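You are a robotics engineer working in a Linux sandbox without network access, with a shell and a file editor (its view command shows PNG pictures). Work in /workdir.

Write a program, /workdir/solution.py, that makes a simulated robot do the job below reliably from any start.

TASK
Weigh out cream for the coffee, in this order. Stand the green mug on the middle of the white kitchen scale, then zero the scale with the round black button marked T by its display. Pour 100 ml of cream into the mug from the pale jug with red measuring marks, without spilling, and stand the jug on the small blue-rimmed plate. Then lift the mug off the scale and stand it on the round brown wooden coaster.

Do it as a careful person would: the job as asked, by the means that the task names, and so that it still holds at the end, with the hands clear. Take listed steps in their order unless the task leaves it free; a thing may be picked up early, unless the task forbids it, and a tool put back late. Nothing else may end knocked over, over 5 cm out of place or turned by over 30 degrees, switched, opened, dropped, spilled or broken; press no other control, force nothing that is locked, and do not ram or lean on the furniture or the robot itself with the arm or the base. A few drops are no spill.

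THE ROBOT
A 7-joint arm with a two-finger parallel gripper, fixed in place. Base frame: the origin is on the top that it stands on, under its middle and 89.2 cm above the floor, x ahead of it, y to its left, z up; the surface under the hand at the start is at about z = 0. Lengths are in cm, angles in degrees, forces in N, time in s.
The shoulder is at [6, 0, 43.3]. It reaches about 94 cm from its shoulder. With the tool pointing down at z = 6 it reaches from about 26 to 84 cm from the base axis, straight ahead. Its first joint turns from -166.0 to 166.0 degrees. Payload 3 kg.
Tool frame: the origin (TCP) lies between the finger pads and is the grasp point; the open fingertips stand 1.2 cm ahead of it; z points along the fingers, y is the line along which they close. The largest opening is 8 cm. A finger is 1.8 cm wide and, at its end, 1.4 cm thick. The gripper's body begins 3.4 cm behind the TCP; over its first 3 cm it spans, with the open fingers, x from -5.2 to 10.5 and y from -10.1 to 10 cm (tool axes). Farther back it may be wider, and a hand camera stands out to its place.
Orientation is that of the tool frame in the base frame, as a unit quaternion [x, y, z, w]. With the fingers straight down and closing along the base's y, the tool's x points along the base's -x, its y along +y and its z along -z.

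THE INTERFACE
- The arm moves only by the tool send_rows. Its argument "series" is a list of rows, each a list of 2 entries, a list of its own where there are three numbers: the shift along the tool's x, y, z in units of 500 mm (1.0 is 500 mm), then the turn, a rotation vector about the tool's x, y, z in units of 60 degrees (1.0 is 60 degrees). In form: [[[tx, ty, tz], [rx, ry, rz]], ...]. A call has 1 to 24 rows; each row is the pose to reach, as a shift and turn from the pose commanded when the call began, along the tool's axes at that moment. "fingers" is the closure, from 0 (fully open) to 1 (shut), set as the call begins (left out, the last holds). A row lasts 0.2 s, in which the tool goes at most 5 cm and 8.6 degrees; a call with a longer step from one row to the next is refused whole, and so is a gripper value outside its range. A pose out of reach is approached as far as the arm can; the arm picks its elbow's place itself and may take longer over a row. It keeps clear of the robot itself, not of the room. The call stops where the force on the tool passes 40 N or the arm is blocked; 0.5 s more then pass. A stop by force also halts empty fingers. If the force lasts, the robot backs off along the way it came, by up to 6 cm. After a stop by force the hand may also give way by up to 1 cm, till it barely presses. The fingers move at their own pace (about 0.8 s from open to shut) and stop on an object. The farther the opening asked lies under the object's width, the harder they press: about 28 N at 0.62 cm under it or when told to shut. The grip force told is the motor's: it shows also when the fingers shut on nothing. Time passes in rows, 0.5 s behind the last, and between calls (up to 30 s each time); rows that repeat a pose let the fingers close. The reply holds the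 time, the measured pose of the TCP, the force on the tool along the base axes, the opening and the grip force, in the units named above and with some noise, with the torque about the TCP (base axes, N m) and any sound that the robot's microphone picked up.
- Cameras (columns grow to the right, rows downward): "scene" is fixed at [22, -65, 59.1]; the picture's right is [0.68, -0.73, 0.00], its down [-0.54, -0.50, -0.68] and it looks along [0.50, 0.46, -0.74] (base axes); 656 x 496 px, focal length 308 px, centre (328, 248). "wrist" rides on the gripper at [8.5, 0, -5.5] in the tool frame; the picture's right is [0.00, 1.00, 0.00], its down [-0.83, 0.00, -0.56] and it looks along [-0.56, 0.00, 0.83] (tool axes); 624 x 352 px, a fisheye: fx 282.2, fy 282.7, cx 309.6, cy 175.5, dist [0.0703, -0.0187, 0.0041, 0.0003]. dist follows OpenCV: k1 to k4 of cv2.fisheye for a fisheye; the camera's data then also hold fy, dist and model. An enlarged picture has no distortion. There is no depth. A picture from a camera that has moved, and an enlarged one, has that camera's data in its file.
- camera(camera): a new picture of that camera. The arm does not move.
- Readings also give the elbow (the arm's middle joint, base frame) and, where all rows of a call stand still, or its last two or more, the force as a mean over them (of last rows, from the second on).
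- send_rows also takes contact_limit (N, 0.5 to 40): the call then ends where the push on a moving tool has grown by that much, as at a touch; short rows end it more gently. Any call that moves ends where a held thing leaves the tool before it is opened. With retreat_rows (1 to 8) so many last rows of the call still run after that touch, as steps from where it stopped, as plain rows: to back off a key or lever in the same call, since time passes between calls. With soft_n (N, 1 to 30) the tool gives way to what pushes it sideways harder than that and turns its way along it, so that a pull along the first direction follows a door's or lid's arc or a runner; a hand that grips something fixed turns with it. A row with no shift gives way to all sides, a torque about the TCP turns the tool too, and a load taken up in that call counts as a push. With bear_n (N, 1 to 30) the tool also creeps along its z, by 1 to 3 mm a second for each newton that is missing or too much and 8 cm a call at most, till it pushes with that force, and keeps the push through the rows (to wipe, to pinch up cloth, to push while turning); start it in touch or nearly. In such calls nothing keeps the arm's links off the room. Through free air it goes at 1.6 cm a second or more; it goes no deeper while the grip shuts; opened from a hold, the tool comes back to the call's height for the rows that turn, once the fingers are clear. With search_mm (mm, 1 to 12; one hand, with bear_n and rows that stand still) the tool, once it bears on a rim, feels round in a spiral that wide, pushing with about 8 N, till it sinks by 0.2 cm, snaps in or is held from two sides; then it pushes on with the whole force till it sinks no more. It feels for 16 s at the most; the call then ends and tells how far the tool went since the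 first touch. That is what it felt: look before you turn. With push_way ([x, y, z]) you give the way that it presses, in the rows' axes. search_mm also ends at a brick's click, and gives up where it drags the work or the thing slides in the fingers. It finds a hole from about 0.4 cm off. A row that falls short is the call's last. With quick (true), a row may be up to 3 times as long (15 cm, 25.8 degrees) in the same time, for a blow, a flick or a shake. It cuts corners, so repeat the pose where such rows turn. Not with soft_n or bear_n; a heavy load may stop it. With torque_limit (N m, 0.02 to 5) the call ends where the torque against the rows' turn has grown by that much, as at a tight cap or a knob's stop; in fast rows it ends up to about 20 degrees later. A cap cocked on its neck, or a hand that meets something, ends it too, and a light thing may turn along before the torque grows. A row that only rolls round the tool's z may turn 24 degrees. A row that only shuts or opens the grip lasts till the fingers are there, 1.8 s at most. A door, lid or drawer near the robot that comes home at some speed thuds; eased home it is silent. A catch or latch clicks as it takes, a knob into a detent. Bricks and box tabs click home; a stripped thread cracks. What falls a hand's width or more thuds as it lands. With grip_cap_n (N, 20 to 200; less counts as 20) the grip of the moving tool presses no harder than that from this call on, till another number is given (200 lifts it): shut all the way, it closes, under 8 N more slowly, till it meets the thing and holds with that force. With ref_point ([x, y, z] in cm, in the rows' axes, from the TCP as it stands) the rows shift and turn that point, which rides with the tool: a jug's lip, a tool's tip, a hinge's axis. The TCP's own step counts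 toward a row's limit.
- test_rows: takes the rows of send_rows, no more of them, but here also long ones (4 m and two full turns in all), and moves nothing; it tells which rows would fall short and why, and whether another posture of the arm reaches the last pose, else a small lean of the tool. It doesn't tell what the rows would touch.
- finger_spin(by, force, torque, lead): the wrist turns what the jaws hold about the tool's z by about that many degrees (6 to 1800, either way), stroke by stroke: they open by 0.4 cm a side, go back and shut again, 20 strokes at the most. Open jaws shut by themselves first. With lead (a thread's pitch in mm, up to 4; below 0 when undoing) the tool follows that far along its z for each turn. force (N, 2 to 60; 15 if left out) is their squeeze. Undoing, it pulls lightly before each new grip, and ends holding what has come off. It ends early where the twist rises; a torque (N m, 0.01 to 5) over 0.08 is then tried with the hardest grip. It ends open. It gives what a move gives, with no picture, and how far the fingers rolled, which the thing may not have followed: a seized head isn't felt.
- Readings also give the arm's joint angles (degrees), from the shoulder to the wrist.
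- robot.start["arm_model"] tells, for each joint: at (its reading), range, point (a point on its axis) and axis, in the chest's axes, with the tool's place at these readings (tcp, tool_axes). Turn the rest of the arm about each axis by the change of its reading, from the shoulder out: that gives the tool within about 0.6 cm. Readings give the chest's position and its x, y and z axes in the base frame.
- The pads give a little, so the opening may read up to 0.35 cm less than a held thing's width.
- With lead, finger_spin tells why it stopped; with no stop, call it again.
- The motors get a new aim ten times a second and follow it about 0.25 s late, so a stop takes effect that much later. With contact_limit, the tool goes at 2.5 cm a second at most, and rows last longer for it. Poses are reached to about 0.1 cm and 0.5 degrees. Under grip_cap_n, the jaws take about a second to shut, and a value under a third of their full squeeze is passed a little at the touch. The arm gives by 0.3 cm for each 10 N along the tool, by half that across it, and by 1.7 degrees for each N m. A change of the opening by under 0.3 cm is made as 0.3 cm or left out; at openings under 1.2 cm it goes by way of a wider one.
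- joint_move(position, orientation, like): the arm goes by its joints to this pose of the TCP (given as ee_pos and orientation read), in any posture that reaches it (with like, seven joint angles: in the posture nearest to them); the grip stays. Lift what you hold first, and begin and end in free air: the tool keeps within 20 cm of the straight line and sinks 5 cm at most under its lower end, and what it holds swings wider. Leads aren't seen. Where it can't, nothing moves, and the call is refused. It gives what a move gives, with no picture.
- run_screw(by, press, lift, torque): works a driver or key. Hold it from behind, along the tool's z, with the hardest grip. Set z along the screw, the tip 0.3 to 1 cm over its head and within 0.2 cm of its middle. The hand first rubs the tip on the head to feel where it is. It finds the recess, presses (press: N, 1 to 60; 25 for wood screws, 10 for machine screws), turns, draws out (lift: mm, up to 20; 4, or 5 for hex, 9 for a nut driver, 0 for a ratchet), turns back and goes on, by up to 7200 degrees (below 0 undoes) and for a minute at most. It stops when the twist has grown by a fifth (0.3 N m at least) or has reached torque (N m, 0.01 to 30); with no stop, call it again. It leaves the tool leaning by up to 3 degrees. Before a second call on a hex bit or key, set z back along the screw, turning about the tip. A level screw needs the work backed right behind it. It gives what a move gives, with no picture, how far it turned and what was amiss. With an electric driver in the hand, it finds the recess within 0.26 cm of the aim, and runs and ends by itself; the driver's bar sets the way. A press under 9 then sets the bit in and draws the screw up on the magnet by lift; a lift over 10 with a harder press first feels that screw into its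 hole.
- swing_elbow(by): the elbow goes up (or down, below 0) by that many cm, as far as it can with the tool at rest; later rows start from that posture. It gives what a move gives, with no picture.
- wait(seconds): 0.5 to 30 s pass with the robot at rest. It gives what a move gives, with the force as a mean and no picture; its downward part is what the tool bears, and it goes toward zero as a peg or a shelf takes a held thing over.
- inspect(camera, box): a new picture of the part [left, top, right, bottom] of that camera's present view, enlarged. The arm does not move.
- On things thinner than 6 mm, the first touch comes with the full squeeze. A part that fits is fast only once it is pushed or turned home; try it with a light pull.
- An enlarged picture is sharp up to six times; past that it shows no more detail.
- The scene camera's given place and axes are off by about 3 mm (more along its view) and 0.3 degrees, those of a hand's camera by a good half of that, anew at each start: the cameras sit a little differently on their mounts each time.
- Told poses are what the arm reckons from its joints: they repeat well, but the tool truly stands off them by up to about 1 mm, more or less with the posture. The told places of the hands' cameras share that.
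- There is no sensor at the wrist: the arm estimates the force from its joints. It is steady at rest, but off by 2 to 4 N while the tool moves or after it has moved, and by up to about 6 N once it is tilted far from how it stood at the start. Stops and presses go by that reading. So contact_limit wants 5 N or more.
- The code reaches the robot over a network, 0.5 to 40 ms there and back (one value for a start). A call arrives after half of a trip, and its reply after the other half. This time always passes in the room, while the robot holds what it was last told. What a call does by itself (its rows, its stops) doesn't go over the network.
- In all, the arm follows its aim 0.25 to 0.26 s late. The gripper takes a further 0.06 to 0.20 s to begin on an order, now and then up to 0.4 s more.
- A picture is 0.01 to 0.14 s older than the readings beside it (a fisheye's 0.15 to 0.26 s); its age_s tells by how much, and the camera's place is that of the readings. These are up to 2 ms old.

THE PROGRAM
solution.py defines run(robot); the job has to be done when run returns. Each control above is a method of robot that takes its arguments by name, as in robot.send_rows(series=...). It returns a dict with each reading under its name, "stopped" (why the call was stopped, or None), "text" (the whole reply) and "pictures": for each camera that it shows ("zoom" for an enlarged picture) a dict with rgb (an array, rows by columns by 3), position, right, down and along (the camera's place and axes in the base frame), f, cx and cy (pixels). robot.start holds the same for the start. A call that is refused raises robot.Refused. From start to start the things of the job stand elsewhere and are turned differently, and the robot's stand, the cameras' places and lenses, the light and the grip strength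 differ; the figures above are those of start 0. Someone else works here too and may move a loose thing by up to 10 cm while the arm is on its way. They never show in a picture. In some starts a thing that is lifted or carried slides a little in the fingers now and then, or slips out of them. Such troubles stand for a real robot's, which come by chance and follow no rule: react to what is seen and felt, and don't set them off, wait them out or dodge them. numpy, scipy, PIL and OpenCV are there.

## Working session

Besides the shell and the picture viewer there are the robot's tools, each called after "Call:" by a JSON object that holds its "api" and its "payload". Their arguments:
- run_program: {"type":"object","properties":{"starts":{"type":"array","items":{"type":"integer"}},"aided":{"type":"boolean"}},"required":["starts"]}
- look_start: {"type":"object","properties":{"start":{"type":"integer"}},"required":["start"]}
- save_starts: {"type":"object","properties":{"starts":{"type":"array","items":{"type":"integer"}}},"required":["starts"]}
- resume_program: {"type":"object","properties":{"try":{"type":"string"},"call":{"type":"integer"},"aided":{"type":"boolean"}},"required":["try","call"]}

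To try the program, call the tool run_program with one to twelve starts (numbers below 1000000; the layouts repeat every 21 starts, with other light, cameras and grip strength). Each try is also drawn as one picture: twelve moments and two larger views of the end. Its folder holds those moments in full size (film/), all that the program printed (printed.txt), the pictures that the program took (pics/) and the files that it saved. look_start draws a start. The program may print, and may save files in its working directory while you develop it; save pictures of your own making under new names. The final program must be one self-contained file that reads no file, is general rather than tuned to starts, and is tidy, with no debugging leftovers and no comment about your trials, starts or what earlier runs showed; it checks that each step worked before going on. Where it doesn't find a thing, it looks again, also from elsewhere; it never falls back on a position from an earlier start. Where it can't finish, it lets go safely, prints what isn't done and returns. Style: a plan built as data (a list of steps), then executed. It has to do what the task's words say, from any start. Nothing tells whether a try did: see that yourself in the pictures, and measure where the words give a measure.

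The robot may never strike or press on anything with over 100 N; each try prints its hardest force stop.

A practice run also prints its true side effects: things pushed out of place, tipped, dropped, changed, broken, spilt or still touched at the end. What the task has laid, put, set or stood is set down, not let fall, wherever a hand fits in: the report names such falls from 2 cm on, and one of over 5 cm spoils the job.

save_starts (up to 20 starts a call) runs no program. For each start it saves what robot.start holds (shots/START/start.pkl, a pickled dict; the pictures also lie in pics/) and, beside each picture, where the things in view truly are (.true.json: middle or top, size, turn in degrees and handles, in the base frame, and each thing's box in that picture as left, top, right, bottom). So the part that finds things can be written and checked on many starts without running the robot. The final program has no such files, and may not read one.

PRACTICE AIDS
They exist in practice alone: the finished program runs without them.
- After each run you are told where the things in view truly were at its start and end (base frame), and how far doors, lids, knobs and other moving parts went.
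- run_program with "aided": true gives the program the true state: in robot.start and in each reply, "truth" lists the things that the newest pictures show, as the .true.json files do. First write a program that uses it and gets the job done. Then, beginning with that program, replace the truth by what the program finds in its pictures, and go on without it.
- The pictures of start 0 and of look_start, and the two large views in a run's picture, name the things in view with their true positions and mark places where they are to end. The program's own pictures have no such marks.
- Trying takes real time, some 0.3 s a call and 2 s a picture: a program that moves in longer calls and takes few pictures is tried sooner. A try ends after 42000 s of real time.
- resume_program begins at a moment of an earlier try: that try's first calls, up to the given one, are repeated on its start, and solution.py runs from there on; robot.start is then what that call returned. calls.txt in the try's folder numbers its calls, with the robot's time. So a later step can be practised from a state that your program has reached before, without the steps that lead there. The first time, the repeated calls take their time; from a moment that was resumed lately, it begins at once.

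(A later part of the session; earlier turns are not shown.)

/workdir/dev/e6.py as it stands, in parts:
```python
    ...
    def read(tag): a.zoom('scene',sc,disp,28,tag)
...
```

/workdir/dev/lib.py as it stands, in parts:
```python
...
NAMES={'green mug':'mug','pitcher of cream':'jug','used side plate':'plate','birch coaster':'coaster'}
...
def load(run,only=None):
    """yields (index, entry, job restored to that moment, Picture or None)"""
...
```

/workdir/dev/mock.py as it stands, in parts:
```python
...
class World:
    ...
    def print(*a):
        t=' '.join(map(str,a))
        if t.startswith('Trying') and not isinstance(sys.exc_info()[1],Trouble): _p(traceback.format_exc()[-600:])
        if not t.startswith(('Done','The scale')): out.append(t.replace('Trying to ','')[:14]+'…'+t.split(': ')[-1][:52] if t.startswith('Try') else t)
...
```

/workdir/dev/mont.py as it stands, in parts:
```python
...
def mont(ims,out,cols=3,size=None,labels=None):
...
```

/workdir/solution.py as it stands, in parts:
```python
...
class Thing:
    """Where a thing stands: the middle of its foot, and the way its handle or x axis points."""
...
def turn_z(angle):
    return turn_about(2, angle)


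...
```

Call:
{"api": "run_program", "payload": {"starts": [210,211,212,214,215,216,218,219,220,224,229,230], "aided": false}}

```text
start 210: the program ran to its end; ended at 184 s after 107 calls; force stops 0; side effects: green mug tipped; picture: runs/021_start210/film.png
truly, at the start (base frame, cm): green mug middle [34.5, 0.9, 4.9], turned 5.0 degrees; kitchen scale pan top [46.2, -24.8, 1.8], turned -45.0 degrees; kitchen scale tare button middle [42.7, -36.0, 1.9], slid to -0.0 (shut 0.0, open 0.2); pitcher of cream middle [53.3, -47.1, 6.0], turned 9.0 degrees; used side plate middle [60.9, -68.4, 1.0], turned -137.0 degrees; birch coaster middle [25.2, -44.5, 0.4], turned 52.0 degrees; kitchen scale middle [44.9, -26.1, 0.9], turned -45.0 degrees
truly, at the end (base frame, cm): green mug middle [40.2, -14.2, 4.3], turned 25.0 degrees; kitchen scale pan top [46.2, -24.8, 1.8], turned -45.0 degrees; kitchen scale tare button middle [42.7, -36.0, 1.9], slid to -0.0 (shut 0.0, open 0.2); pitcher of cream middle [53.3, -47.1, 6.0], turned 9.0 degrees; used side plate middle [60.9, -68.4, 1.0], turned -137.0 degrees; birch coaster middle [25.2, -44.5, 0.4], turned 52.0 degrees; kitchen scale middle [44.9, -26.1, 0.9], turned -45.0 degrees
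truly, parts that move: kitchen scale tare button slides from 0 (shut) to 2 (open) mm: -0 at the start, -0 to -0 on the way, -0 at the end
Done: find the things.
Trying to stand the mug on the middle of the scale: the mug is no longer where it was.
Trying to stand the mug on the middle of the scale: a move was cut short (stopped in row 7: the held thing left the tool; the commanded pose is now the measured one).
Trying to stand the mug on the middle of the scale: the mug is no longer where it was.
Trying to stand the mug on the middle of the scale: the mug is not where the fingers were to meet it.
Trying to stand the mug on the middle of the scale: the mug is not where the fingers were to meet it.
Trying to stand the mug on the middle of the scale: the mug is not where the fingers were to meet it.
Trying to stand the mug on the middle of the scale: the mug is not where the fingers were to meet it.
Not done: stand the mug on the middle of the scale; zero the scale; pour 100 ml of cream into the mug; stand the jug on the plate; stand the mug on the coaster; see that all is as it should be.

start 211: the program ran to its end; ended at 197 s after 162 calls; force stops 0; side effects: none; picture: runs/021_start211/film.png
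truly, at the start (base frame, cm): green mug middle [30.5, 9.3, 4.9], turned -96.0 degrees; kitchen scale pan top [42.4, -13.9, 1.8], turned -45.0 degrees; kitchen scale tare button middle [38.9, -25.2, 1.9], slid to -0.0 (shut 0.0, open 0.2); pitcher of cream middle [50.8, -29.9, 6.0], turned -97.0 degrees; used side plate middle [55.4, -56.9, 1.0], turned 88.0 degrees; birch coaster middle [15.1, -22.8, 0.4], turned 22.0 degrees
truly, at the end (base frame, cm): green mug middle [15.2, -20.7, 5.7], turned 83.0 degrees; kitchen scale pan top [42.4, -13.9, 1.8], turned -45.0 degrees; kitchen scale tare button middle [38.9, -25.2, 1.9], slid to -0.0 (shut 0.0, open 0.2); pitcher of cream middle [55.4, -59.1, 7.9], turned -81.0 degrees; used side plate middle [55.4, -56.9, 1.0], turned 88.0 degrees; birch coaster middle [15.1, -22.8, 0.4], turned 22.0 degrees
truly, parts that move: kitchen scale tare button slides from 0 (shut) to 2 (open) mm: -0 at the start, -0 to 1.5 on the way, -0 at the end
Done: find the things.
Done: stand the mug on the middle of the scale.
Done: zero the scale.
The scale shows 99 g of cream.
Done: pour 100 ml of cream into the mug.
Done: stand the jug on the plate.
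Done: stand the mug on the coaster.
Done: see that all is as it should be.

start 212: the program ran to its end; ended at 273 s after 206 calls; force stops 0; side effects: none; picture: runs/021_start212/film.png
truly, at the start (base frame, cm): green mug middle [26.1, 29.2, 4.9], turned 148.0 degrees; kitchen scale pan top [56.0, 20.1, 1.8], turned 0.0 degrees; kitchen scale tare button middle [61.5, 9.7, 1.9], slid to -0.0 (shut 0.0, open 0.2); pitcher of cream middle [75.9, 32.8, 6.0], turned -97.0 degrees; used side plate middle [88.7, 5.6, 1.0], turned 90.0 degrees; birch coaster middle [21.2, 4.7, 0.4], turned -30.0 degrees
truly, at the end (base frame, cm): green mug middle [19.8, 6.1, 5.7], turned 115.0 degrees; kitchen scale pan top [56.0, 20.1, 1.8], turned 0.0 degrees; kitchen scale tare button middle [61.5, 9.7, 1.9], slid to -0.0 (shut 0.0, open 0.2); pitcher of cream middle [87.9, 3.7, 7.9], turned -112.0 degrees; used side plate middle [88.7, 5.6, 1.0], turned 90.0 degrees; birch coaster middle [21.2, 4.7, 0.4], turned -30.0 degrees
truly, parts that move: kitchen scale tare button slides from 0 (shut) to 2 (open) mm: -0 at the start, -0 to 1.3 on the way, -0 at the end
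Done: find the things.
Done: stand the mug on the middle of the scale.
Done: zero the scale.
The scale shows 103 g of cream.
Done: pour 100 ml of cream into the mug.
Done: stand the jug on the plate.
Trying to stand the mug on the coaster: the coaster is no longer where it was.
Done: stand the mug on the coaster.
Done: see that all is as it should be.

start 214: the program ran to its end; ended at 189 s after 160 calls; force stops 0; side effects: none; picture: runs/021_start214/film.png
truly, at the start (base frame, cm): green mug middle [30.0, 71.7, 4.9], turned 99.0 degrees; kitchen scale pan top [20.1, 52.3, 1.8], turned -90.0 degrees; kitchen scale tare button middle [9.7, 46.8, 1.9], slid to -0.0 (shut 0.0, open 0.2); pitcher of cream middle [27.8, 19.9, 6.0], turned 40.0 degrees; used side plate middle [1.1, 28.7, 1.0], turned 153.0 degrees; birch coaster middle [9.1, 84.0, 0.4], turned 121.0 degrees
truly, at the end (base frame, cm): green mug middle [10.8, 84.4, 5.7], turned 15.0 degrees; kitchen scale pan top [20.1, 52.3, 1.8], turned -90.0 degrees; kitchen scale tare button middle [9.7, 46.8, 1.9], slid to -0.0 (shut 0.0, open 0.2); pitcher of cream middle [0.9, 30.5, 7.9], turned 102.0 degrees; used side plate middle [1.1, 28.7, 1.0], turned 153.0 degrees
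truly, parts that move: kitchen scale tare button slides from 0 (shut) to 2 (open) mm: -0 at the start, -0 to 1.3 on the way, -0 at the end
Done: find the things.
Done: stand the mug on the middle of the scale.
Done: zero the scale.
The scale shows 100 g of cream.
Done: pour 100 ml of cream into the mug.
Done: stand the jug on the plate.
Done: stand the mug on the coaster.
Done: see that all is as it should be.

start 215: the program ran to its end; ended at 193 s after 162 calls; force stops 0; side effects: none; picture: runs/021_start215/film.png
truly, at the start (base frame, cm): green mug middle [47.4, -8.7, 4.9], turned -179.0 degrees; kitchen scale pan top [52.3, -31.0, 1.8], turned -45.0 degrees; kitchen scale tare button middle [48.9, -42.2, 1.9], slid to -0.0 (shut 0.0, open 0.2); pitcher of cream middle [70.8, -55.6, 6.0], turned -4.0 degrees; used side plate middle [44.6, -58.7, 1.0], turned 42.0 degrees; birch coaster middle [28.8, -19.0, 0.4], turned 50.0 degrees
truly, at the end (base frame, cm): green mug middle [28.1, -17.4, 5.7], turned 90.0 degrees; kitchen scale pan top [52.3, -31.0, 1.8], turned -45.0 degrees; kitchen scale tare button middle [48.9, -42.2, 1.9], slid to -0.0 (shut 0.0, open 0.2); pitcher of cream middle [42.5, -60.2, 7.9], turned -148.0 degrees; used side plate middle [44.6, -58.7, 1.0], turned 42.0 degrees; birch coaster middle [28.8, -19.0, 0.4], turned 50.0 degrees
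truly, parts that move: kitchen scale tare button slides from 0 (shut) to 2 (open) mm: -0 at the start, -0 to 1.5 on the way, -0 at the end
Done: find the things.
Done: stand the mug on the middle of the scale.
Done: zero the scale.
The scale shows 100 g of cream.
Done: pour 100 ml of cream into the mug.
Done: stand the jug on the plate.
Done: stand the mug on the coaster.
Done: see that all is as it should be.

start 216: the program ran to its end; ended at 181 s after 161 calls; force stops 0; side effects: none; picture: runs/021_start216/film.png
truly, at the start (base frame, cm): green mug middle [34.0, -16.9, 4.9], turned 116.0 degrees; kitchen scale pan top [20.1, -38.5, 1.8], turned -90.0 degrees; kitchen scale tare button middle [9.7, -44.0, 1.9], slid to -0.0 (shut 0.0, open 0.2); pitcher of cream middle [23.1, -65.7, 6.0], turned 114.0 degrees; used side plate middle [4.8, -60.0, 1.0], turned 12.0 degrees; birch coaster middle [10.0, -20.0, 0.4], turned 74.0 degrees
truly, at the end (base frame, cm): green mug middle [11.6, -19.0, 5.7], turned 39.0 degrees; kitchen scale pan top [20.1, -38.5, 1.8], turned -90.0 degrees; kitchen scale tare button middle [9.7, -44.0, 1.9], slid to -0.0 (shut 0.0, open 0.2); pitcher of cream middle [2.0, -59.5, 7.9], turned 163.0 degrees; used side plate middle [4.8, -60.0, 1.0], turned 12.0 degrees; birch coaster middle [10.0, -20.0, 0.4], turned 74.0 degrees
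truly, parts that move: kitchen scale tare button slides from 0 (shut) to 2 (open) mm: -0 at the start, -0 to 1.5 on the way, -0 at the end
Done: find the things.
Done: stand the mug on the middle of the scale.
Done: zero the scale.
The scale shows 101 g of cream.
Done: pour 100 ml of cream into the mug.
Done: stand the jug on the plate.
Done: stand the mug on the coaster.
Done: see that all is as it should be.

start 218: the program ran to its end; ended at 218 s after 177 calls; force stops 0; side effects: none; picture: runs/021_start218/film.png
truly, at the start (base frame, cm): green mug middle [13.3, 31.6, 4.9], turned 158.0 degrees; kitchen scale pan top [38.2, 27.0, 1.8], turned 45.0 degrees; kitchen scale tare button middle [49.4, 23.5, 1.9], slid to -0.0 (shut 0.0, open 0.2); pitcher of cream middle [48.0, 54.5, 6.0], turned 69.0 degrees; used side plate middle [74.0, 43.6, 1.0], turned 3.0 degrees; birch coaster middle [28.6, -0.6, 0.4], turned -137.0 degrees; kitchen scale middle [39.5, 25.7, 0.9], turned 45.0 degrees
truly, at the end (base frame, cm): green mug middle [26.8, 1.1, 5.7], turned 140.0 degrees; kitchen scale pan top [38.2, 27.0, 1.8], turned 45.0 degrees; kitchen scale tare button middle [49.4, 23.5, 1.9], slid to -0.0 (shut 0.0, open 0.2); pitcher of cream middle [71.7, 44.2, 7.9], turned 173.0 degrees; used side plate middle [74.0, 43.6, 1.0], turned 3.0 degrees; birch coaster middle [28.6, -0.6, 0.4], turned -137.0 degrees
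truly, parts that move: kitchen scale tare button slides from 0 (shut) to 2 (open) mm: -0 at the start, -0 to 1.4 on the way, -0 at the end
Done: find the things.
Trying to stand the mug on the middle of the scale: a move was cut short (stopped in row 8: the held thing left the tool; the commanded pose is now the measured one).
Done: stand the mug on the middle of the scale.
Done: zero the scale.
The scale shows 100 g of cream.
Done: pour 100 ml of cream into the mug.
Done: stand the jug on the plate.
Done: stand the mug on the coaster.
Done: see that all is as it should be.

start 219: the program ran to its end; ended at 263 s after 209 calls; force stops 0; side effects: none; picture: runs/021_start219/film.png
truly, at the start (base frame, cm): green mug middle [36.0, -5.9, 4.9], turned -4.0 degrees; kitchen scale pan top [57.4, -29.0, 1.8], turned -45.0 degrees; kitchen scale tare button middle [54.0, -40.2, 1.9], slid to -0.0 (shut 0.0, open 0.2); pitcher of cream middle [79.9, -35.1, 6.0], turned -101.0 degrees; used side plate middle [65.2, -58.2, 1.0], turned 64.0 degrees; birch coaster middle [32.3, -34.6, 0.4], turned 155.0 degrees; kitchen scale middle [56.2, -30.2, 0.9], turned -45.0 degrees
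truly, at the end (base frame, cm): green mug middle [33.0, -34.8, 5.7], turned 13.0 degrees; kitchen scale pan top [57.4, -29.0, 1.8], turned -45.0 degrees; kitchen scale tare button middle [54.0, -40.2, 1.9], slid to -0.0 (shut 0.0, open 0.2); pitcher of cream middle [63.5, -58.8, 7.9], turned -151.0 degrees; used side plate middle [65.2, -58.2, 1.0], turned 64.0 degrees; birch coaster middle [32.3, -34.6, 0.4], turned 155.0 degrees; kitchen scale middle [56.2, -30.2, 0.9], turned -45.0 degrees
truly, parts that move: kitchen scale tare button slides from 0 (shut) to 2 (open) mm: -0 at the start, -0 to 1 on the way, -0 at the end
Done: find the things.
Trying to stand the mug on the middle of the scale: a move was cut short (stopped in row 6: the held thing left the tool; the commanded pose is now the measured one).
Done: stand the mug on the middle of the scale.
Done: zero the scale.
The scale shows 101 g of cream.
Done: pour 100 ml of cream into the mug.
Done: stand the jug on the plate.
Trying to stand the mug on the coaster: a move was cut short (stopped in row 6: the held thing left the tool; the commanded pose is now the measured one).
Done: stand the mug on the coaster.
Done: see that all is as it should be.

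start 220: the program ran to its end; ended at 203 s after 162 calls; force stops 0; side effects: none; picture: runs/021_start220/film.png
truly, at the start (base frame, cm): green mug middle [32.5, -3.0, 4.9], turned -83.0 degrees; kitchen scale pan top [46.3, -24.9, 1.8], turned -45.0 degrees; kitchen scale tare button middle [42.9, -36.2, 1.9], slid to -0.0 (shut 0.0, open 0.2); pitcher of cream middle [76.8, -41.2, 6.0], turned -139.0 degrees; used side plate middle [52.3, -54.5, 1.0], turned 25.0 degrees; birch coaster middle [23.3, -17.0, 0.4], turned 111.0 degrees; kitchen scale middle [45.1, -26.2, 0.9], turned -45.0 degrees
truly, at the end (base frame, cm): green mug middle [24.9, -16.6, 5.7], turned 7.0 degrees; kitchen scale pan top [46.3, -24.9, 1.8], turned -45.0 degrees; kitchen scale tare button middle [42.9, -36.2, 1.9], slid to -0.0 (shut 0.0, open 0.2); pitcher of cream middle [54.4, -55.5, 7.9], turned -21.0 degrees; used side plate middle [52.3, -54.5, 1.0], turned 25.0 degrees; birch coaster middle [23.3, -17.0, 0.4], turned 111.0 degrees
truly, parts that move: kitchen scale tare button slides from 0 (shut) to 2 (open) mm: -0 at the start, -0 to 1.5 on the way, -0 at the end
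Done: find the things.
Done: stand the mug on the middle of the scale.
Done: zero the scale.
The scale shows 100 g of cream.
Done: pour 100 ml of cream into the mug.
Done: stand the jug on the plate.
Done: stand the mug on the coaster.
Done: see that all is as it should be.

start 224: the program ran to its end; ended at 203 s after 165 calls; force stops 0; side effects: none; picture: runs/021_start224/film.png
truly, at the start (base frame, cm): green mug middle [26.3, 28.8, 4.9], turned 119.0 degrees; kitchen scale pan top [49.8, 20.1, 1.8], turned 0.0 degrees; kitchen scale tare button middle [55.3, 9.7, 1.9], slid to -0.0 (shut 0.0, open 0.2); pitcher of cream middle [70.1, 3.9, 6.0], turned -171.0 degrees; used side plate middle [93.0, 6.2, 1.0], turned -10.0 degrees; birch coaster middle [25.9, 1.8, 0.4], turned -156.0 degrees
truly, at the end (base frame, cm): green mug middle [24.8, 2.8, 5.7], turned 123.0 degrees; kitchen scale pan top [49.8, 20.1, 1.8], turned 0.0 degrees; kitchen scale tare button middle [55.3, 9.7, 1.9], slid to -0.0 (shut 0.0, open 0.2); pitcher of cream middle [94.3, 8.3, 7.9], turned 56.0 degrees; used side plate middle [93.0, 6.2, 1.0], turned -10.0 degrees; birch coaster middle [25.9, 1.8, 0.4], turned -156.0 degrees
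truly, parts that move: kitchen scale tare button slides from 0 (shut) to 2 (open) mm: -0 at the start, -0 to 1.5 on the way, -0 at the end
Done: find the things.
Done: stand the mug on the middle of the scale.
Done: zero the scale.
The scale shows 99 g of cream.
Done: pour 100 ml of cream into the mug.
Done: stand the jug on the plate.
Done: stand the mug on the coaster.
Done: see that all is as it should be.

start 229: the program ran to its end; ended at 329 s after 250 calls; force stops 0; side effects: none; picture: runs/021_start229/film.png
truly, at the start (base frame, cm): green mug middle [21.4, 12.1, 4.9], turned 89.0 degrees; kitchen scale pan top [40.7, 10.1, 1.8], turned 0.0 degrees; kitchen scale tare button middle [46.2, -0.3, 1.9], slid to -0.0 (shut 0.0, open 0.2); pitcher of cream middle [69.1, 18.4, 6.0], turned 18.0 degrees; used side plate middle [81.6, -11.3, 1.0], turned -7.0 degrees; birch coaster middle [13.5, -16.4, 0.4], turned -157.0 degrees; kitchen scale middle [40.7, 8.3, 0.9], turned 0.0 degrees
truly, at the end (base frame, cm): green mug middle [14.2, -17.4, 5.7], turned 13.0 degrees; kitchen scale pan top [40.7, 10.1, 1.8], turned 0.0 degrees; kitchen scale tare button middle [46.2, -0.3, 1.9], slid to -0.0 (shut 0.0, open 0.2); pitcher of cream middle [81.1, -8.9, 7.9], turned 109.0 degrees; used side plate middle [81.6, -11.3, 1.0], turned -7.0 degrees; birch coaster middle [13.5, -16.4, 0.4], turned -157.0 degrees
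truly, parts that move: kitchen scale tare button slides from 0 (shut) to 2 (open) mm: -0 at the start, -0 to 1.7 on the way, -0 at the end
Done: find the things.
Trying to stand the mug on the middle of the scale: the mug has slid down in the fingers.
Trying to stand the mug on the middle of the scale: the mug has slid down in the fingers.
Trying to stand the mug on the middle of the scale: the mug is no longer where it was.
Done: stand the mug on the middle of the scale.
Done: zero the scale.
Trying to pour 100 ml of cream into the mug: a move was cut short (stopped in row 8: the held thing left the tool; the commanded pose is now the measured one).
The scale shows 102 g of cream.
Done: pour 100 ml of cream into the mug.
Done: stand the jug on the plate.
Done: stand the mug on the coaster.
Done: see that all is as it should be.

start 230: the program ran to its end; ended at 187 s after 160 calls; force stops 0; side effects: none; picture: runs/021_start230/film.png
truly, at the start (base frame, cm): green mug middle [27.4, 19.1, 4.9], turned 116.0 degrees; kitchen scale pan top [56.3, 15.1, 1.8], turned 0.0 degrees; kitchen scale tare button middle [61.8, 4.7, 1.9], slid to -0.0 (shut 0.0, open 0.2); pitcher of cream middle [86.9, 26.3, 6.0], turned 163.0 degrees; used side plate middle [81.0, 4.7, 1.0], turned 140.0 degrees; birch coaster middle [53.5, -10.6, 0.4], turned -62.0 degrees; kitchen scale middle [56.3, 13.3, 0.9], turned 0.0 degrees
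truly, at the end (base frame, cm): green mug middle [52.5, -9.2, 5.7], turned 120.0 degrees; kitchen scale pan top [56.3, 15.1, 1.8], turned 0.0 degrees; kitchen scale tare button middle [61.8, 4.7, 1.9], slid to -0.0 (shut 0.0, open 0.2); pitcher of cream middle [81.8, 6.7, 7.9], turned 78.0 degrees; used side plate middle [81.0, 4.7, 1.0], turned 140.0 degrees; birch coaster middle [53.5, -10.6, 0.4], turned -62.0 degrees; kitchen scale middle [56.3, 13.3, 0.9], turned 0.0 degrees
truly, parts that move: kitchen scale tare button slides from 0 (shut) to 2 (open) mm: -0 at the start, -0 to 0.9 on the way, -0 at the end
Done: find the things.
Done: stand the mug on the middle of the scale.
Done: zero the scale.
The scale shows 98 g of cream.
Done: pour 100 ml of cream into the mug.
Done: stand the jug on the plate.
Done: stand the mug on the coaster.
Done: see that all is as it should be.
```

```bash
cd /workdir; ls runs/021_start210 runs/021_start210/film; cat runs/021_start210/calls.txt | cut -c1-220 | head -70
```

```text
runs/021_start210:
calls.txt
film
film.png
pics
printed.txt
solution.py

runs/021_start210/film:
00_0s.png
01_10s.png
02_30s.png
03_44s.png
04_62s.png
05_77s.png
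06_93s.png
07_107s.png
08_125s.png
09_138s.png
10_161s.png
11_184s.png
1 0.1 s camera
2 0.1 s camera
3 9.8 s joint_move
4 9.8 s camera
5 10.1 s camera
6 14.2 s joint_move
7 16.5 s joint_move
8 16.5 s camera
9 19.8 s joint_move
10 22.7 s joint_move
11 22.7 s camera
12 27.6 s joint_move
13 29.9 s joint_move
14 29.9 s camera
15 34.1 s joint_move
16 34.2 s camera
17 38.2 s joint_move
18 38.2 s camera
19 41.3 s send_rows
20 44.0 s joint_move
21 44.0 s camera
22 46.7 s send_rows
23 46.7 s camera
24 48.8 s wait
25 50.1 s send_rows
26 54.5 s send_rows
27 54.5 s camera
28 54.6 s camera
29 57.1 s joint_move
30 57.1 s camera
31 59.6 s send_rows
32 62.2 s joint_move
33 62.2 s camera
34 64.9 s send_rows
35 64.9 s camera
36 67.3 s send_rows
37 69.0 s send_rows
38 71.2 s send_rows
39 71.2 s camera
40 71.3 s camera
41 71.8 s test_rows
42 73.5 s send_rows
43 75.5 s wait
44 77.2 s send_rows
45 81.3 s send_rows
46 81.3 s camera
47 81.4 s camera
48 83.8 s joint_move
49 83.8 s camera
50 86.9 s send_rows
51 89.8 s joint_move
52 89.9 s camera
53 91.9 s wait
54 93.3 s send_rows
55 95.5 s send_rows
56 95.5 s camera
57 95.5 s camera
58 97.6 s joint_move
59 97.6 s camera
60 100.7 s send_rows
61 102.6 s joint_move
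62 102.6 s camera
63 105.3 s send_rows
64 105.3 s camera
65 107.4 s send_rows
66 109.4 s wait
67 110.7 s send_rows
68 116.2 s send_rows
69 116.2 s camera
70 116.2 s camera
```

View /workdir/runs/021_start210/film.png

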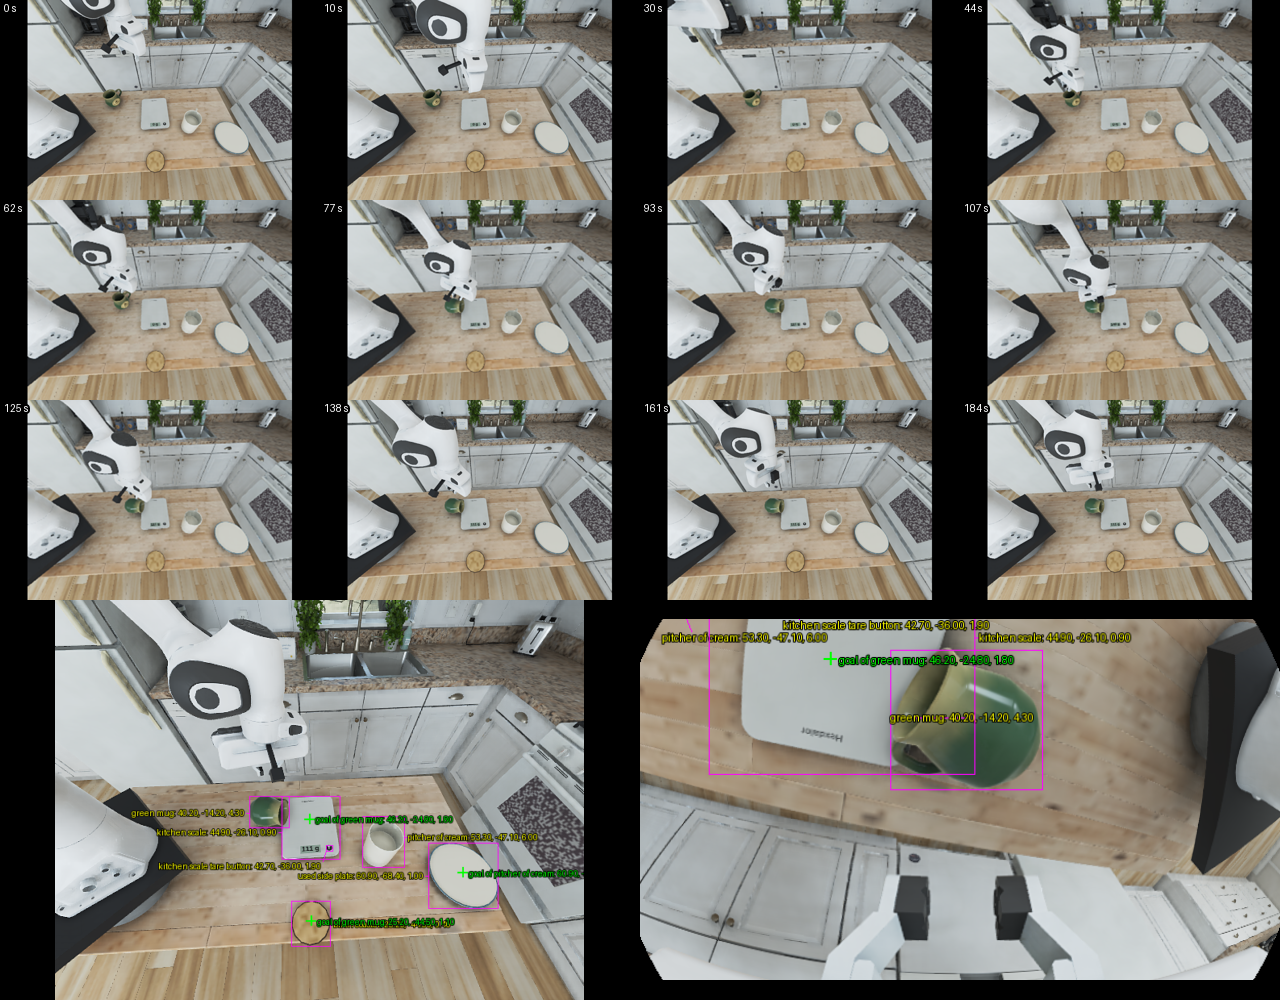

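```bash
cd /workdir; cat > dev/endcheck.py <<'P'
import numpy as np
# start: mug(x,y,yaw), coaster, jug(x,y,yaw), plate
E={211:((15.2,-20.7,83),(15.1,-22.8),(55.4,-59.1,-81),(55.4,-56.9)),212:((19.8,6.1,115),(21.2,4.7),(87.9,3.7,-112),(88.7,5.6)),
214:((10.8,84.4,15),(9.1,84.0),(0.9,30.5,102),(1.1,28.7)),215:((28.1,-17.4,90),(28.8,-19.0),(42.5,-60.2,-148),(44.6,-58.7)),
216:((11.6,-19.0,39),(10,-20),(2.0,-59.5,163),(4.8,-60)),218:((26.8,1.1,140),(28.6,-.6),(71.7,44.2,173),(74,43.6)),
219:((33,-34.8,13),(32.3,-34.6),(63.5,-58.8,-151),(65.2,-58.2)),220:((24.9,-16.6,7),(23.3,-17),(54.4,-55.5,-21),(52.3,-54.5)),
224:((24.8,2.8,123),(25.9,1.8),(94.3,8.3,56),(93,6.2)),229:((14.2,-17.4,13),(13.5,-16.4),(81.1,-8.9,109),(81.6,-11.3)),230:((52.5,-9.2,120),(53.5,-10.6),(81.8,6.7,78),(81,4.7))}
def foot(t,o): return np.array(t[:2])-o*np.array([np.cos(np.radians(t[2])),np.sin(np.radians(t[2]))])
for s,(m,c,j,p) in E.items(): print(s,'mug off %.1f'%np.linalg.norm(foot(m,1.75)-c),'jug off %.1f'%np.linalg.norm(foot(j,2.15)-p))
P
python3 dev/endcheck.py; ls runs | sed 's/_start.*//' | uniq -c | tr '\n' ' '; echo; grep -l "left the tool" runs/*/printed.txt runs/*/notes.txt 2>/dev/null | xargs -n1 dirname | sort -u | while read d; do echo "== $d"; f=$d/notes.txt; [ -f $f ] || f=$d/printed.txt; grep -h -B1 -A3 "stopped.*left the tool" $f | grep -v Done | cut -c1-150 | head -8; done | head -120
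```

```text
211 mug off 0.4 jug off 0.3
212 mug off 0.7 jug off 0.1
214 mug off 0.1 jug off 0.4
215 mug off 0.7 jug off 0.5
216 mug off 0.3 jug off 0.8
218 mug off 0.7 jug off 0.4
219 mug off 1.2 jug off 0.5
220 mug off 0.2 jug off 0.2
224 mug off 0.5 jug off 0.3
229 mug off 1.7 jug off 0.4
230 mug off 0.2 jug off 0.4
      1 003       1 004       1 005       1 006       1 007       1 008       1 009       1 010       1 011       1 012       3 013      12 014      12 015       8 016      10 017      12 018      12 021 
== runs/014_start7
   grip mug gap 0.62 d [-0.03  0.16 -2.54] tilt 4 yaw -1 t 187.8
   [stopped] send_rows stopped in row 5: the held thing left the tool; the commanded pose is now the measured one t 189.7
Trying to stand the mug on the coaster: a move was cut short (stopped in row 5: the held thing left the tool; the commanded pose is now the measured o
   [crutch] mug
   look mug False [52. 10.  2.] t 198.1
   look jug False [ 83. -11.   2.] t 200.9
--
   pin mug False 0.50 err 0.00 dz 0.0 yaw 0
== runs/016_start9
   [hang] mug [ 1.6  3.6 -3.3] tilt 72 of 0 z 4.3 gap 0.0 22.0 t 19.5
   [stopped] send_rows stopped in row 17: the held thing left the tool; the commanded pose is now the measured one t 19.5
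Trying to mug to scale: a move was cut short (stopped in row 17: the held thing left the tool; the commanded pose is now the measured one).
   [crutch] mug
   look mug False [ 53. -29.  -2.] t 28.1
   look jug True 0.67 err 0.19 dz 0.0 yaw 1 t 30.8
== runs/017_start29
   [hang] mug [-0.5  0.1 -3.7] tilt 3 of 0 z 4.0 gap 0.0 28.2 t 34.4
   [stopped] send_rows stopped in row 7: the held thing left the tool; the commanded pose is now the measured one t 34.4
   pick: a move was cut short (stopped in row 7: the held thing left the tool; the commanded pose is now the measured one)
   cycle mug 1 t 34.4
   [hang] mug [-1.3  0.8 -4. ] tilt 0 of 0 z 4.0 gap 2.41 0.1 t 36.1
   pin mug True 0.66 err 0.30 dz 0.0 yaw 0
== runs/017_start7
   [hang] mug [-1.5  0.3 -4. ] tilt 0 of 0 z 4.0 gap 0.0 33.6 t 121.0
   [stopped] send_rows stopped in row 7: the held thing left the tool; the commanded pose is now the measured one t 121.0
   pick: a move was cut short (stopped in row 7: the held thing left the tool; the commanded pose is now the measured one)
   cycle mug 4 t 121.0
   pin jug True 0.70 err 0.29 dz 0.0 yaw 0
--
   [hang] jug [-2.4 -0.1 -4.5] tilt 0 of 0 z 4.5 gap 0.0 33.8 t 137.5
   [stopped] send_rows stopped in row 3: the held thing left the tool; the commanded pose is now the measured one t 137.5
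== runs/018_start54
   [hang] mug [ 1.4 -0.7 -2.8] tilt 0 of 0 z 4.6 gap 0.0 24.6 t 178.5
   [stopped] send_rows stopped in row 6: the held thing left the tool; the commanded pose is now the measured one t 178.5
Trying to stand the mug on the coaster: a move was cut short (stopped in row 6: the held thing left the tool; the commanded pose is now the measured o
   look mug True 0.68 err 0.62 dz 0.0 yaw 1 t 188.7
   pin mug 0.71 err 0.23 dz 0.0 yaw 1
   pin mug 0.61 err 0.30 dz 0.0 yaw 1
== runs/018_start55
   [hang] mug [-0.6 -0.3 -2.8] tilt 0 of 0 z 4.6 gap 0.0 32.6 t 175.4
   [stopped] send_rows stopped in row 5: the held thing left the tool; the commanded pose is now the measured one t 175.4
Trying to stand the mug on the coaster: a move was cut short (stopped in row 5: the held thing left the tool; the commanded pose is now the measured o
   look mug True 0.71 err 0.20 dz 0.0 yaw 2 t 185.9
   pin mug 0.60 err 0.17 dz 0.0 yaw 2
   pin mug 0.73 err 0.17 dz 0.0 yaw 2
== runs/021_start210
Trying to stand the mug on the middle of the scale: the mug is no longer where it was.
Trying to stand the mug on the middle of the scale: a move was cut short (stopped in row 7: the held thing left the tool; the commanded pose is now th
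Trying to stand the mug on the middle of the scale: the mug is no longer where it was.
Trying to stand the mug on the middle of the scale: the mug is not where the fingers were to meet it.
Trying to stand the mug on the middle of the scale: the mug is not where the fingers were to meet it.
== runs/021_start218
Trying to stand the mug on the middle of the scale: a move was cut short (stopped in row 8: the held thing left the tool; the commanded pose is now th
The scale shows 100 g of cream.
== runs/021_start219
Trying to stand the mug on the middle of the scale: a move was cut short (stopped in row 6: the held thing left the tool; the commanded pose is now th
The scale shows 101 g of cream.
--
Trying to stand the mug on the coaster: a move was cut short (stopped in row 6: the held thing left the tool; the commanded pose is now the measured o
== runs/021_start229
Trying to pour 100 ml of cream into the mug: a move was cut short (stopped in row 8: the held thing left the tool; the commanded pose is now the measu
The scale shows 102 g of cream.
```

```bash
cd /workdir; ls runs/021_start210/pics | grep png | tr '\n' ' '; cat dev/mont.py; cat runs/021_start210/pics/015_*.json | head -c 700
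```

```text
000_scene.png 000_wrist.png 001_scene.png 002_wrist.png 005_wrist.png 006_scene.png 010_wrist.png 014_wrist.png 018_wrist.png 020_wrist.png 023_wrist.png 027_wrist.png 029_wrist.png 034_wrist.png 035_scene.png 037_wrist.png 041_wrist.png 043_wrist.png 048_wrist.png 049_scene.png 056_wrist.png 057_scene.png 059_wrist.png 063_wrist.png 068_wrist.png 069_scene.png 071_wrist.png 075_wrist.png 077_wrist.png 084_wrist.png 085_scene.png 087_wrist.png 091_wrist.png 093_wrist.png 099_wrist.png 100_scene.png 102_wrist.png 106_wrist.png 108_wrist.png 114_wrist.png 115_scene.png 117_wrist.png 121_wrist.png 123_wrist.png import sys,cv2,numpy as np
def mont(ims,out,cols=3,size=None,labels=None):
    if size is None: size=(max(i.shape[1] for i in ims),max(i.shape[0] for i in ims))
    g=[]
    for k,i in enumerate(ims):
        s=min(size[0]/i.shape[1],size[1]/i.shape[0]); i=cv2.resize(i,(int(i.shape[1]*s),int(i.shape[0]*s)),interpolation=cv2.INTER_AREA if s<1 else cv2.INTER_CUBIC)
        if i.ndim==2: i=np.dstack([i]*3)
        c=np.zeros((size[1],size[0],3),np.uint8); c[:i.shape[0],:i.shape[1]]=i
        if labels: cv2.putText(c,str(labels[k]),(3,14),0,.5,(0,0,255),1,cv2.LINE_AA)
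        g.append(c)
    while len(g)%cols: g.append(g[0]*0)
    cv2.imwrite(out,np.vstack([np.hstack(g[k:k+cols]) for k in range(0,len(g),cols)]))
if __name__=='__main__':
    out,cols,w,h=sys.argv[1],*map(int,sys.argv[2:5]); f=sys.argv[5:]
    mont([cv2.imread(x) for x in f],out,cols,(w,h),[x.split('/')[-1][:-4] for x in f])cat: 'runs/021_start210/pics/015_*.json': No such file or directory
```

```bash
cd /workdir; P=runs/021_start210/pics; python3 dev/mont.py dev/m.png 2 560 316 $P/043_wrist.png $P/048_wrist.png $P/056_wrist.png $P/059_wrist.png $P/063_wrist.png $P/071_wrist.png
python3 - <<'P'
import cv2,glob,sys
sys.path.insert(0,'dev'); from mont import mont
ims=[];lab=[]
for d in sorted(glob.glob('runs/021_start*'))[1:]:
    im=cv2.imread(sorted(glob.glob(d+'/film/*.png'))[-1]); h,w=im.shape[:2]; ims.append(im[int(h*.25):,:]); lab.append(d[-3:])
mont(ims,'dev/m2.png',3,(440,250),lab)
P
```

```text
(no output)
```

View /workdir/dev/m.png

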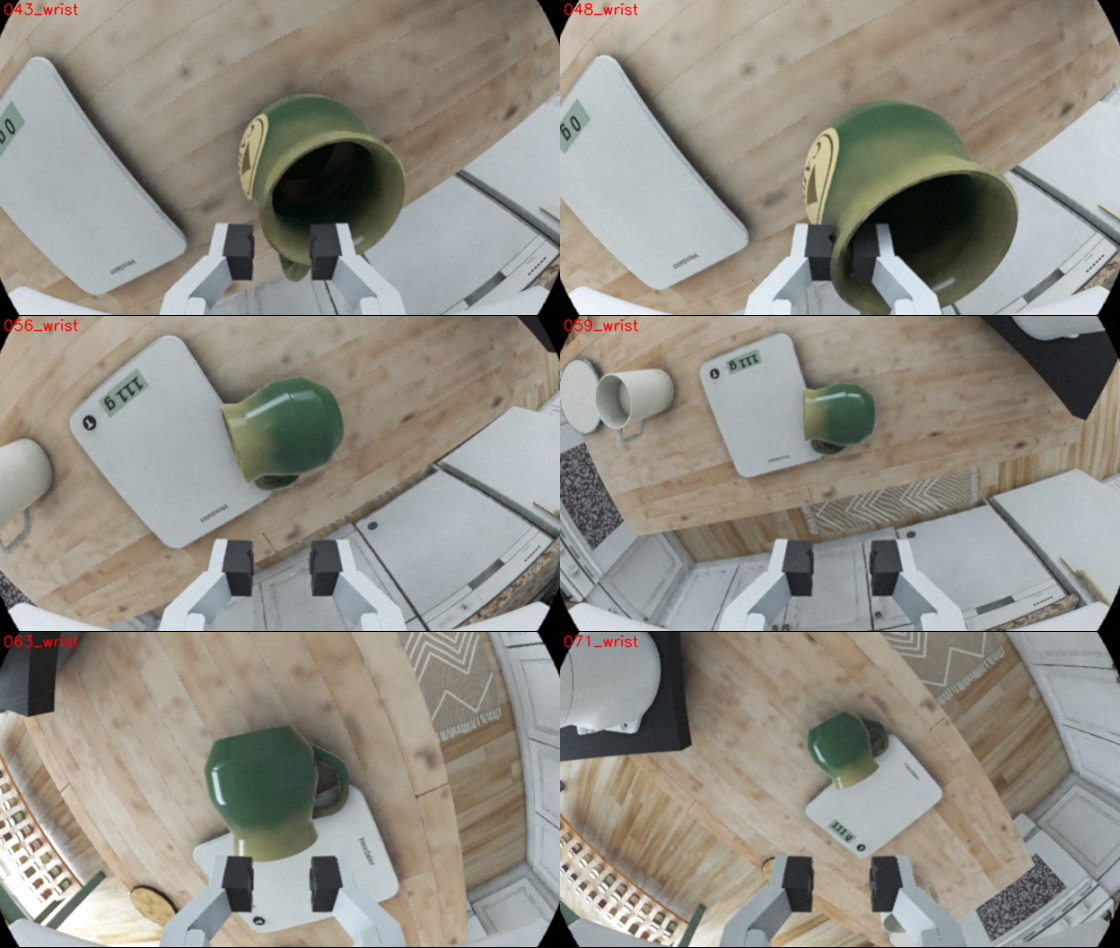

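View /workdir/dev/m2.png

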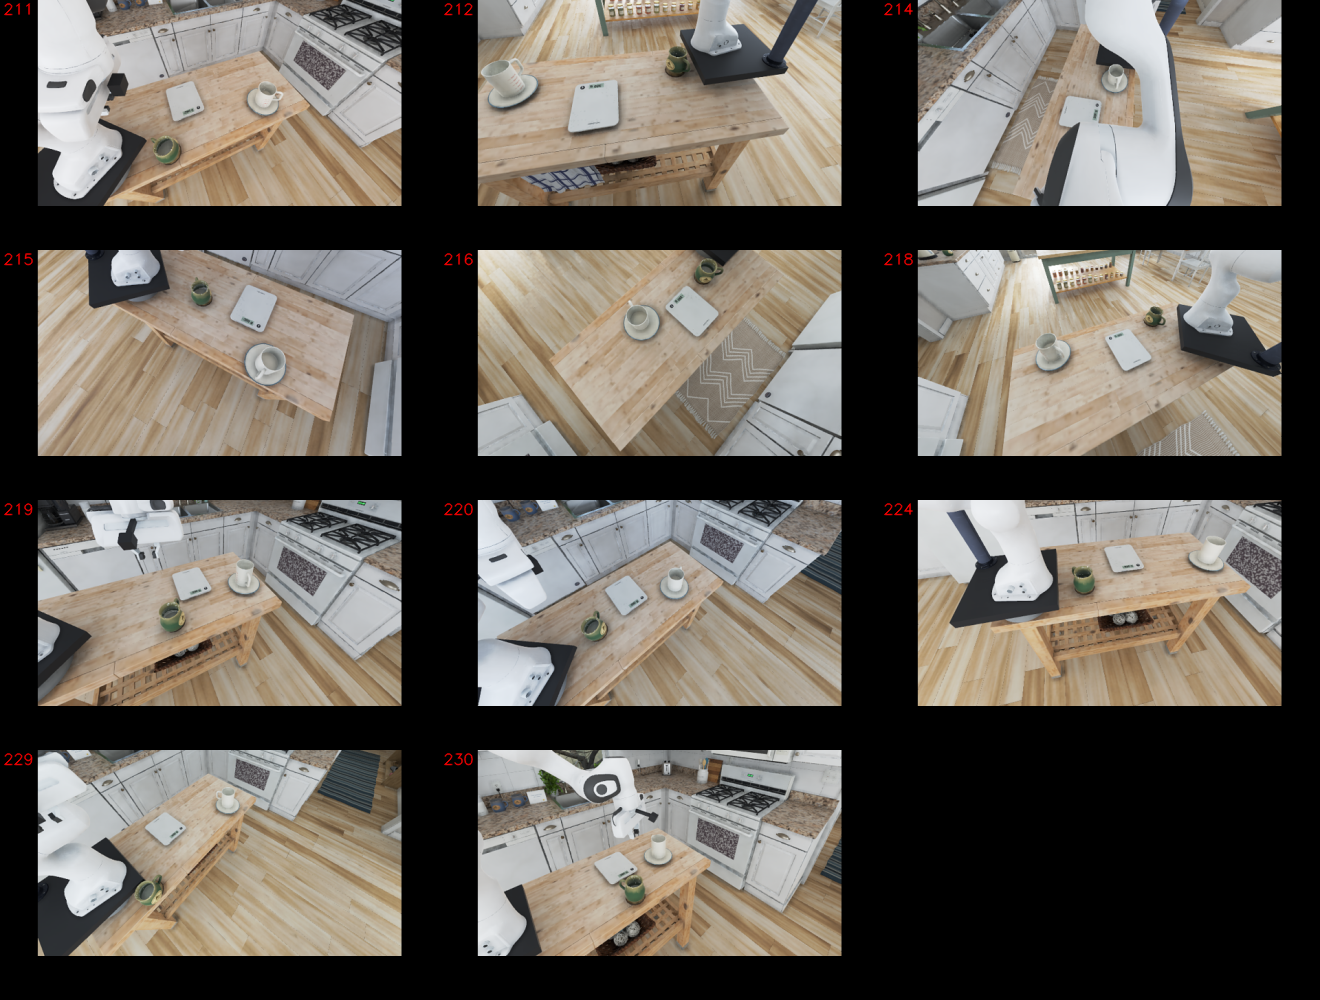

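```bash
cd /workdir; cp solution.py dev/solution_021.py; rm -rf dev/src_v2; cp -r src dev/src_v2; export OPENBLAS_NUM_THREADS=1; cat > dev/t18.py <<'P'
exec(open('/workdir/dev/lib.py').read())
for d in sorted(glob.glob('/workdir/runs/01[4-8]*/log.pkl')):
    st,L=pickle.load(open(d,'rb'))
    for i,e in enumerate(L):
        s=e['rep'].get('stopped') or ''
        if 'left the tool' in s and e['hold']:
            h=e['hold']; ax=Rotation.from_quat(e['rep']['orientation']).as_matrix()@h['grip'].T; at=np.array(e['rep']['ee_pos'])-ax@h['offset']
            sc=Thing(**e['truth']['scale']); loc=lambda p:((p-sc.at)@turn_z(sc.yaw)).round(1)
            prev=[x for x in L[:i] if 'ee_pos' in x['rep']][-1]; mv=np.array(e['rep']['ee_pos'])-prev['rep']['ee_pos']
            later=L[min(i+3,len(L)-1)]
            tr=[t for x in L[i:i+6] for t in x['rep'].get('truth') or [] if NAMES.get(t['name'])==h['name']]
            print(d.split('/')[3],h['name'],'foot in scale frame',loc(at),'moved',(mv@turn_z(sc.yaw)).round(1),'away from fingers',(ax[:,0]@turn_z(sc.yaw)).round(1),'| then',[(loc(np.array(t['centre'])).tolist(),t['tilt']) for t in (tr[0],tr[-1])])
for d in sorted(glob.glob('/workdir/runs/01[4-8]*/notes.txt')):
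    t=[l.strip()[:70] for l in open(d) if '[hang]' in l and 'of 0' in l]
    z=[l for l in t if float(l.split(']')[1].split()[-1])<-.7]
    if z: print(d.split('/')[3],z[:4])
P
python3 dev/t18.py; python3 -c "import mujoco" 2>&1 | tail -1
```

```text
014_start7 mug foot in scale frame [-2.5 -0.7  4. ] moved [-2.5 -2.6  0. ] away from fingers [-0.6  0.8 -0. ] | then [([-1.1, 3.2, 6.7], 0), ([-1.1, 3.2, 6.7], 0)]
014_start7 mug foot in scale frame [-0.7  1.5  4.1] moved [-0.  -0.   2.2] away from fingers [-0.7  0.7  0. ] | then [([-1.8, 2.8, 6.7], 0), ([-1.8, 2.8, 6.7], 0)]
016_start9 mug foot in scale frame [-3.9  1.9  4.3] moved [29.4  0.7  0.3] away from fingers [-0.9  0.4  0. ] | then [([-5.7, 0.5, 5.9], 72), ([-3.5, 0.5, 5.4], 98)]
017_start29 mug foot in scale frame [-13.3  21.2   4. ] moved [-0.1 -0.   3.9] away from fingers [-0.9 -0.4  0. ] | then [([-13.5, 22.9, 5.2], 3), ([-12.5, 22.7, 4.9], 0)]
017_start7 mug foot in scale frame [-28.    8.6   4. ] moved [ 0.1 -0.   4. ] away from fingers [-0.5 -0.9  0. ] | then [([-28.5, 8.8, 4.9], 0), ([-28.5, 8.8, 4.9], 0)]
017_start7 jug foot in scale frame [23.5  6.7  4.5] moved [ 0.1 -0.   0.6] away from fingers [ 0.4 -0.9  0. ] | then [([20.5, 8.0, 6.0], 0), ([20.5, 8.0, 6.0], 0)]
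018_start54 mug foot in scale frame [-2.6 -0.3  4.6] moved [-1.9 -2.3  0. ] away from fingers [ 0.5  0.8 -0. ] | then [([-2.4, 1.8, 6.7], 0), ([-2.4, 1.8, 6.7], 0)]
018_start55 mug foot in scale frame [-0.1  1.4  4.6] moved [-0.  -0.   2.8] away from fingers [0.6 0.8 0. ] | then [([0.5, 2.4, 6.7], 0), ([0.5, 2.4, 6.7], 0)]
016_start4 ['[hang] mug [-1.1  1.  -3.5] tilt 16 of 0 z 4.0 gap 0.36 37.4 t 50.3']
016_start7 ['[hang] mug [-0.5  0.5 -1.5] tilt 10 of 0 z 3.9 gap 0.59 44.0 t 43.7']
016_start9 ['[hang] mug [ 1.6  3.6 -3.3] tilt 72 of 0 z 4.3 gap 0.0 22.0 t 19.5']
017_start25 ['[hang] jug [-1.4 -0.4 -0.9] tilt 0 of 0 z 0.9 gap 2.41 0.8 t 186.2']
017_start29 ['[hang] mug [-0.5  0.1 -3.7] tilt 3 of 0 z 4.0 gap 0.0 28.2 t 34.4', '[hang] mug [-1.3  0.8 -4. ] tilt 0 of 0 z 4.0 gap 2.41 0.1 t 36.1']
017_start7 ['[hang] mug [-1.5  0.3 -4. ] tilt 0 of 0 z 4.0 gap 0.0 33.6 t 121.0', '[hang] jug [-2.4 -0.1 -4.5] tilt 0 of 0 z 4.5 gap 0.0 33.8 t 137.5']
018_start54 ['[hang] mug [ 1.4 -0.7 -2.8] tilt 0 of 0 z 4.6 gap 0.0 24.6 t 178.5']
018_start55 ['[hang] mug [-0.6 -0.3 -2.8] tilt 0 of 0 z 4.6 gap 0.0 32.6 t 175.4']
018_start58 ['[hang] mug [-0.3  0.1 -1.8] tilt 5 of 0 z 4.6 gap 0.38 27.0 t 44.3', '[hang] jug [-0.4 -0.  -2.8] tilt 1 of 0 z 4.7 gap 0.28 26.9 t 129.0', '[hang] jug [-2.5 -0.5 -1.2] tilt 0 of 0 z 1.2 gap 2.42 0.0 t 145.0']
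018_start59 ['[hang] mug [-0.2 -0.  -0.9] tilt 4 of 0 z 4.6 gap 0.37 31.8 t 49.0', '[hang] jug [-0.3  0.  -0.8] tilt 1 of 0 z 4.6 gap 0.57 31.8 t 153.5', '[hang] mug [-0.3  0.1 -0.8] tilt 4 of 0 z 4.6 gap 0.37 32.1 t 187.2']
```

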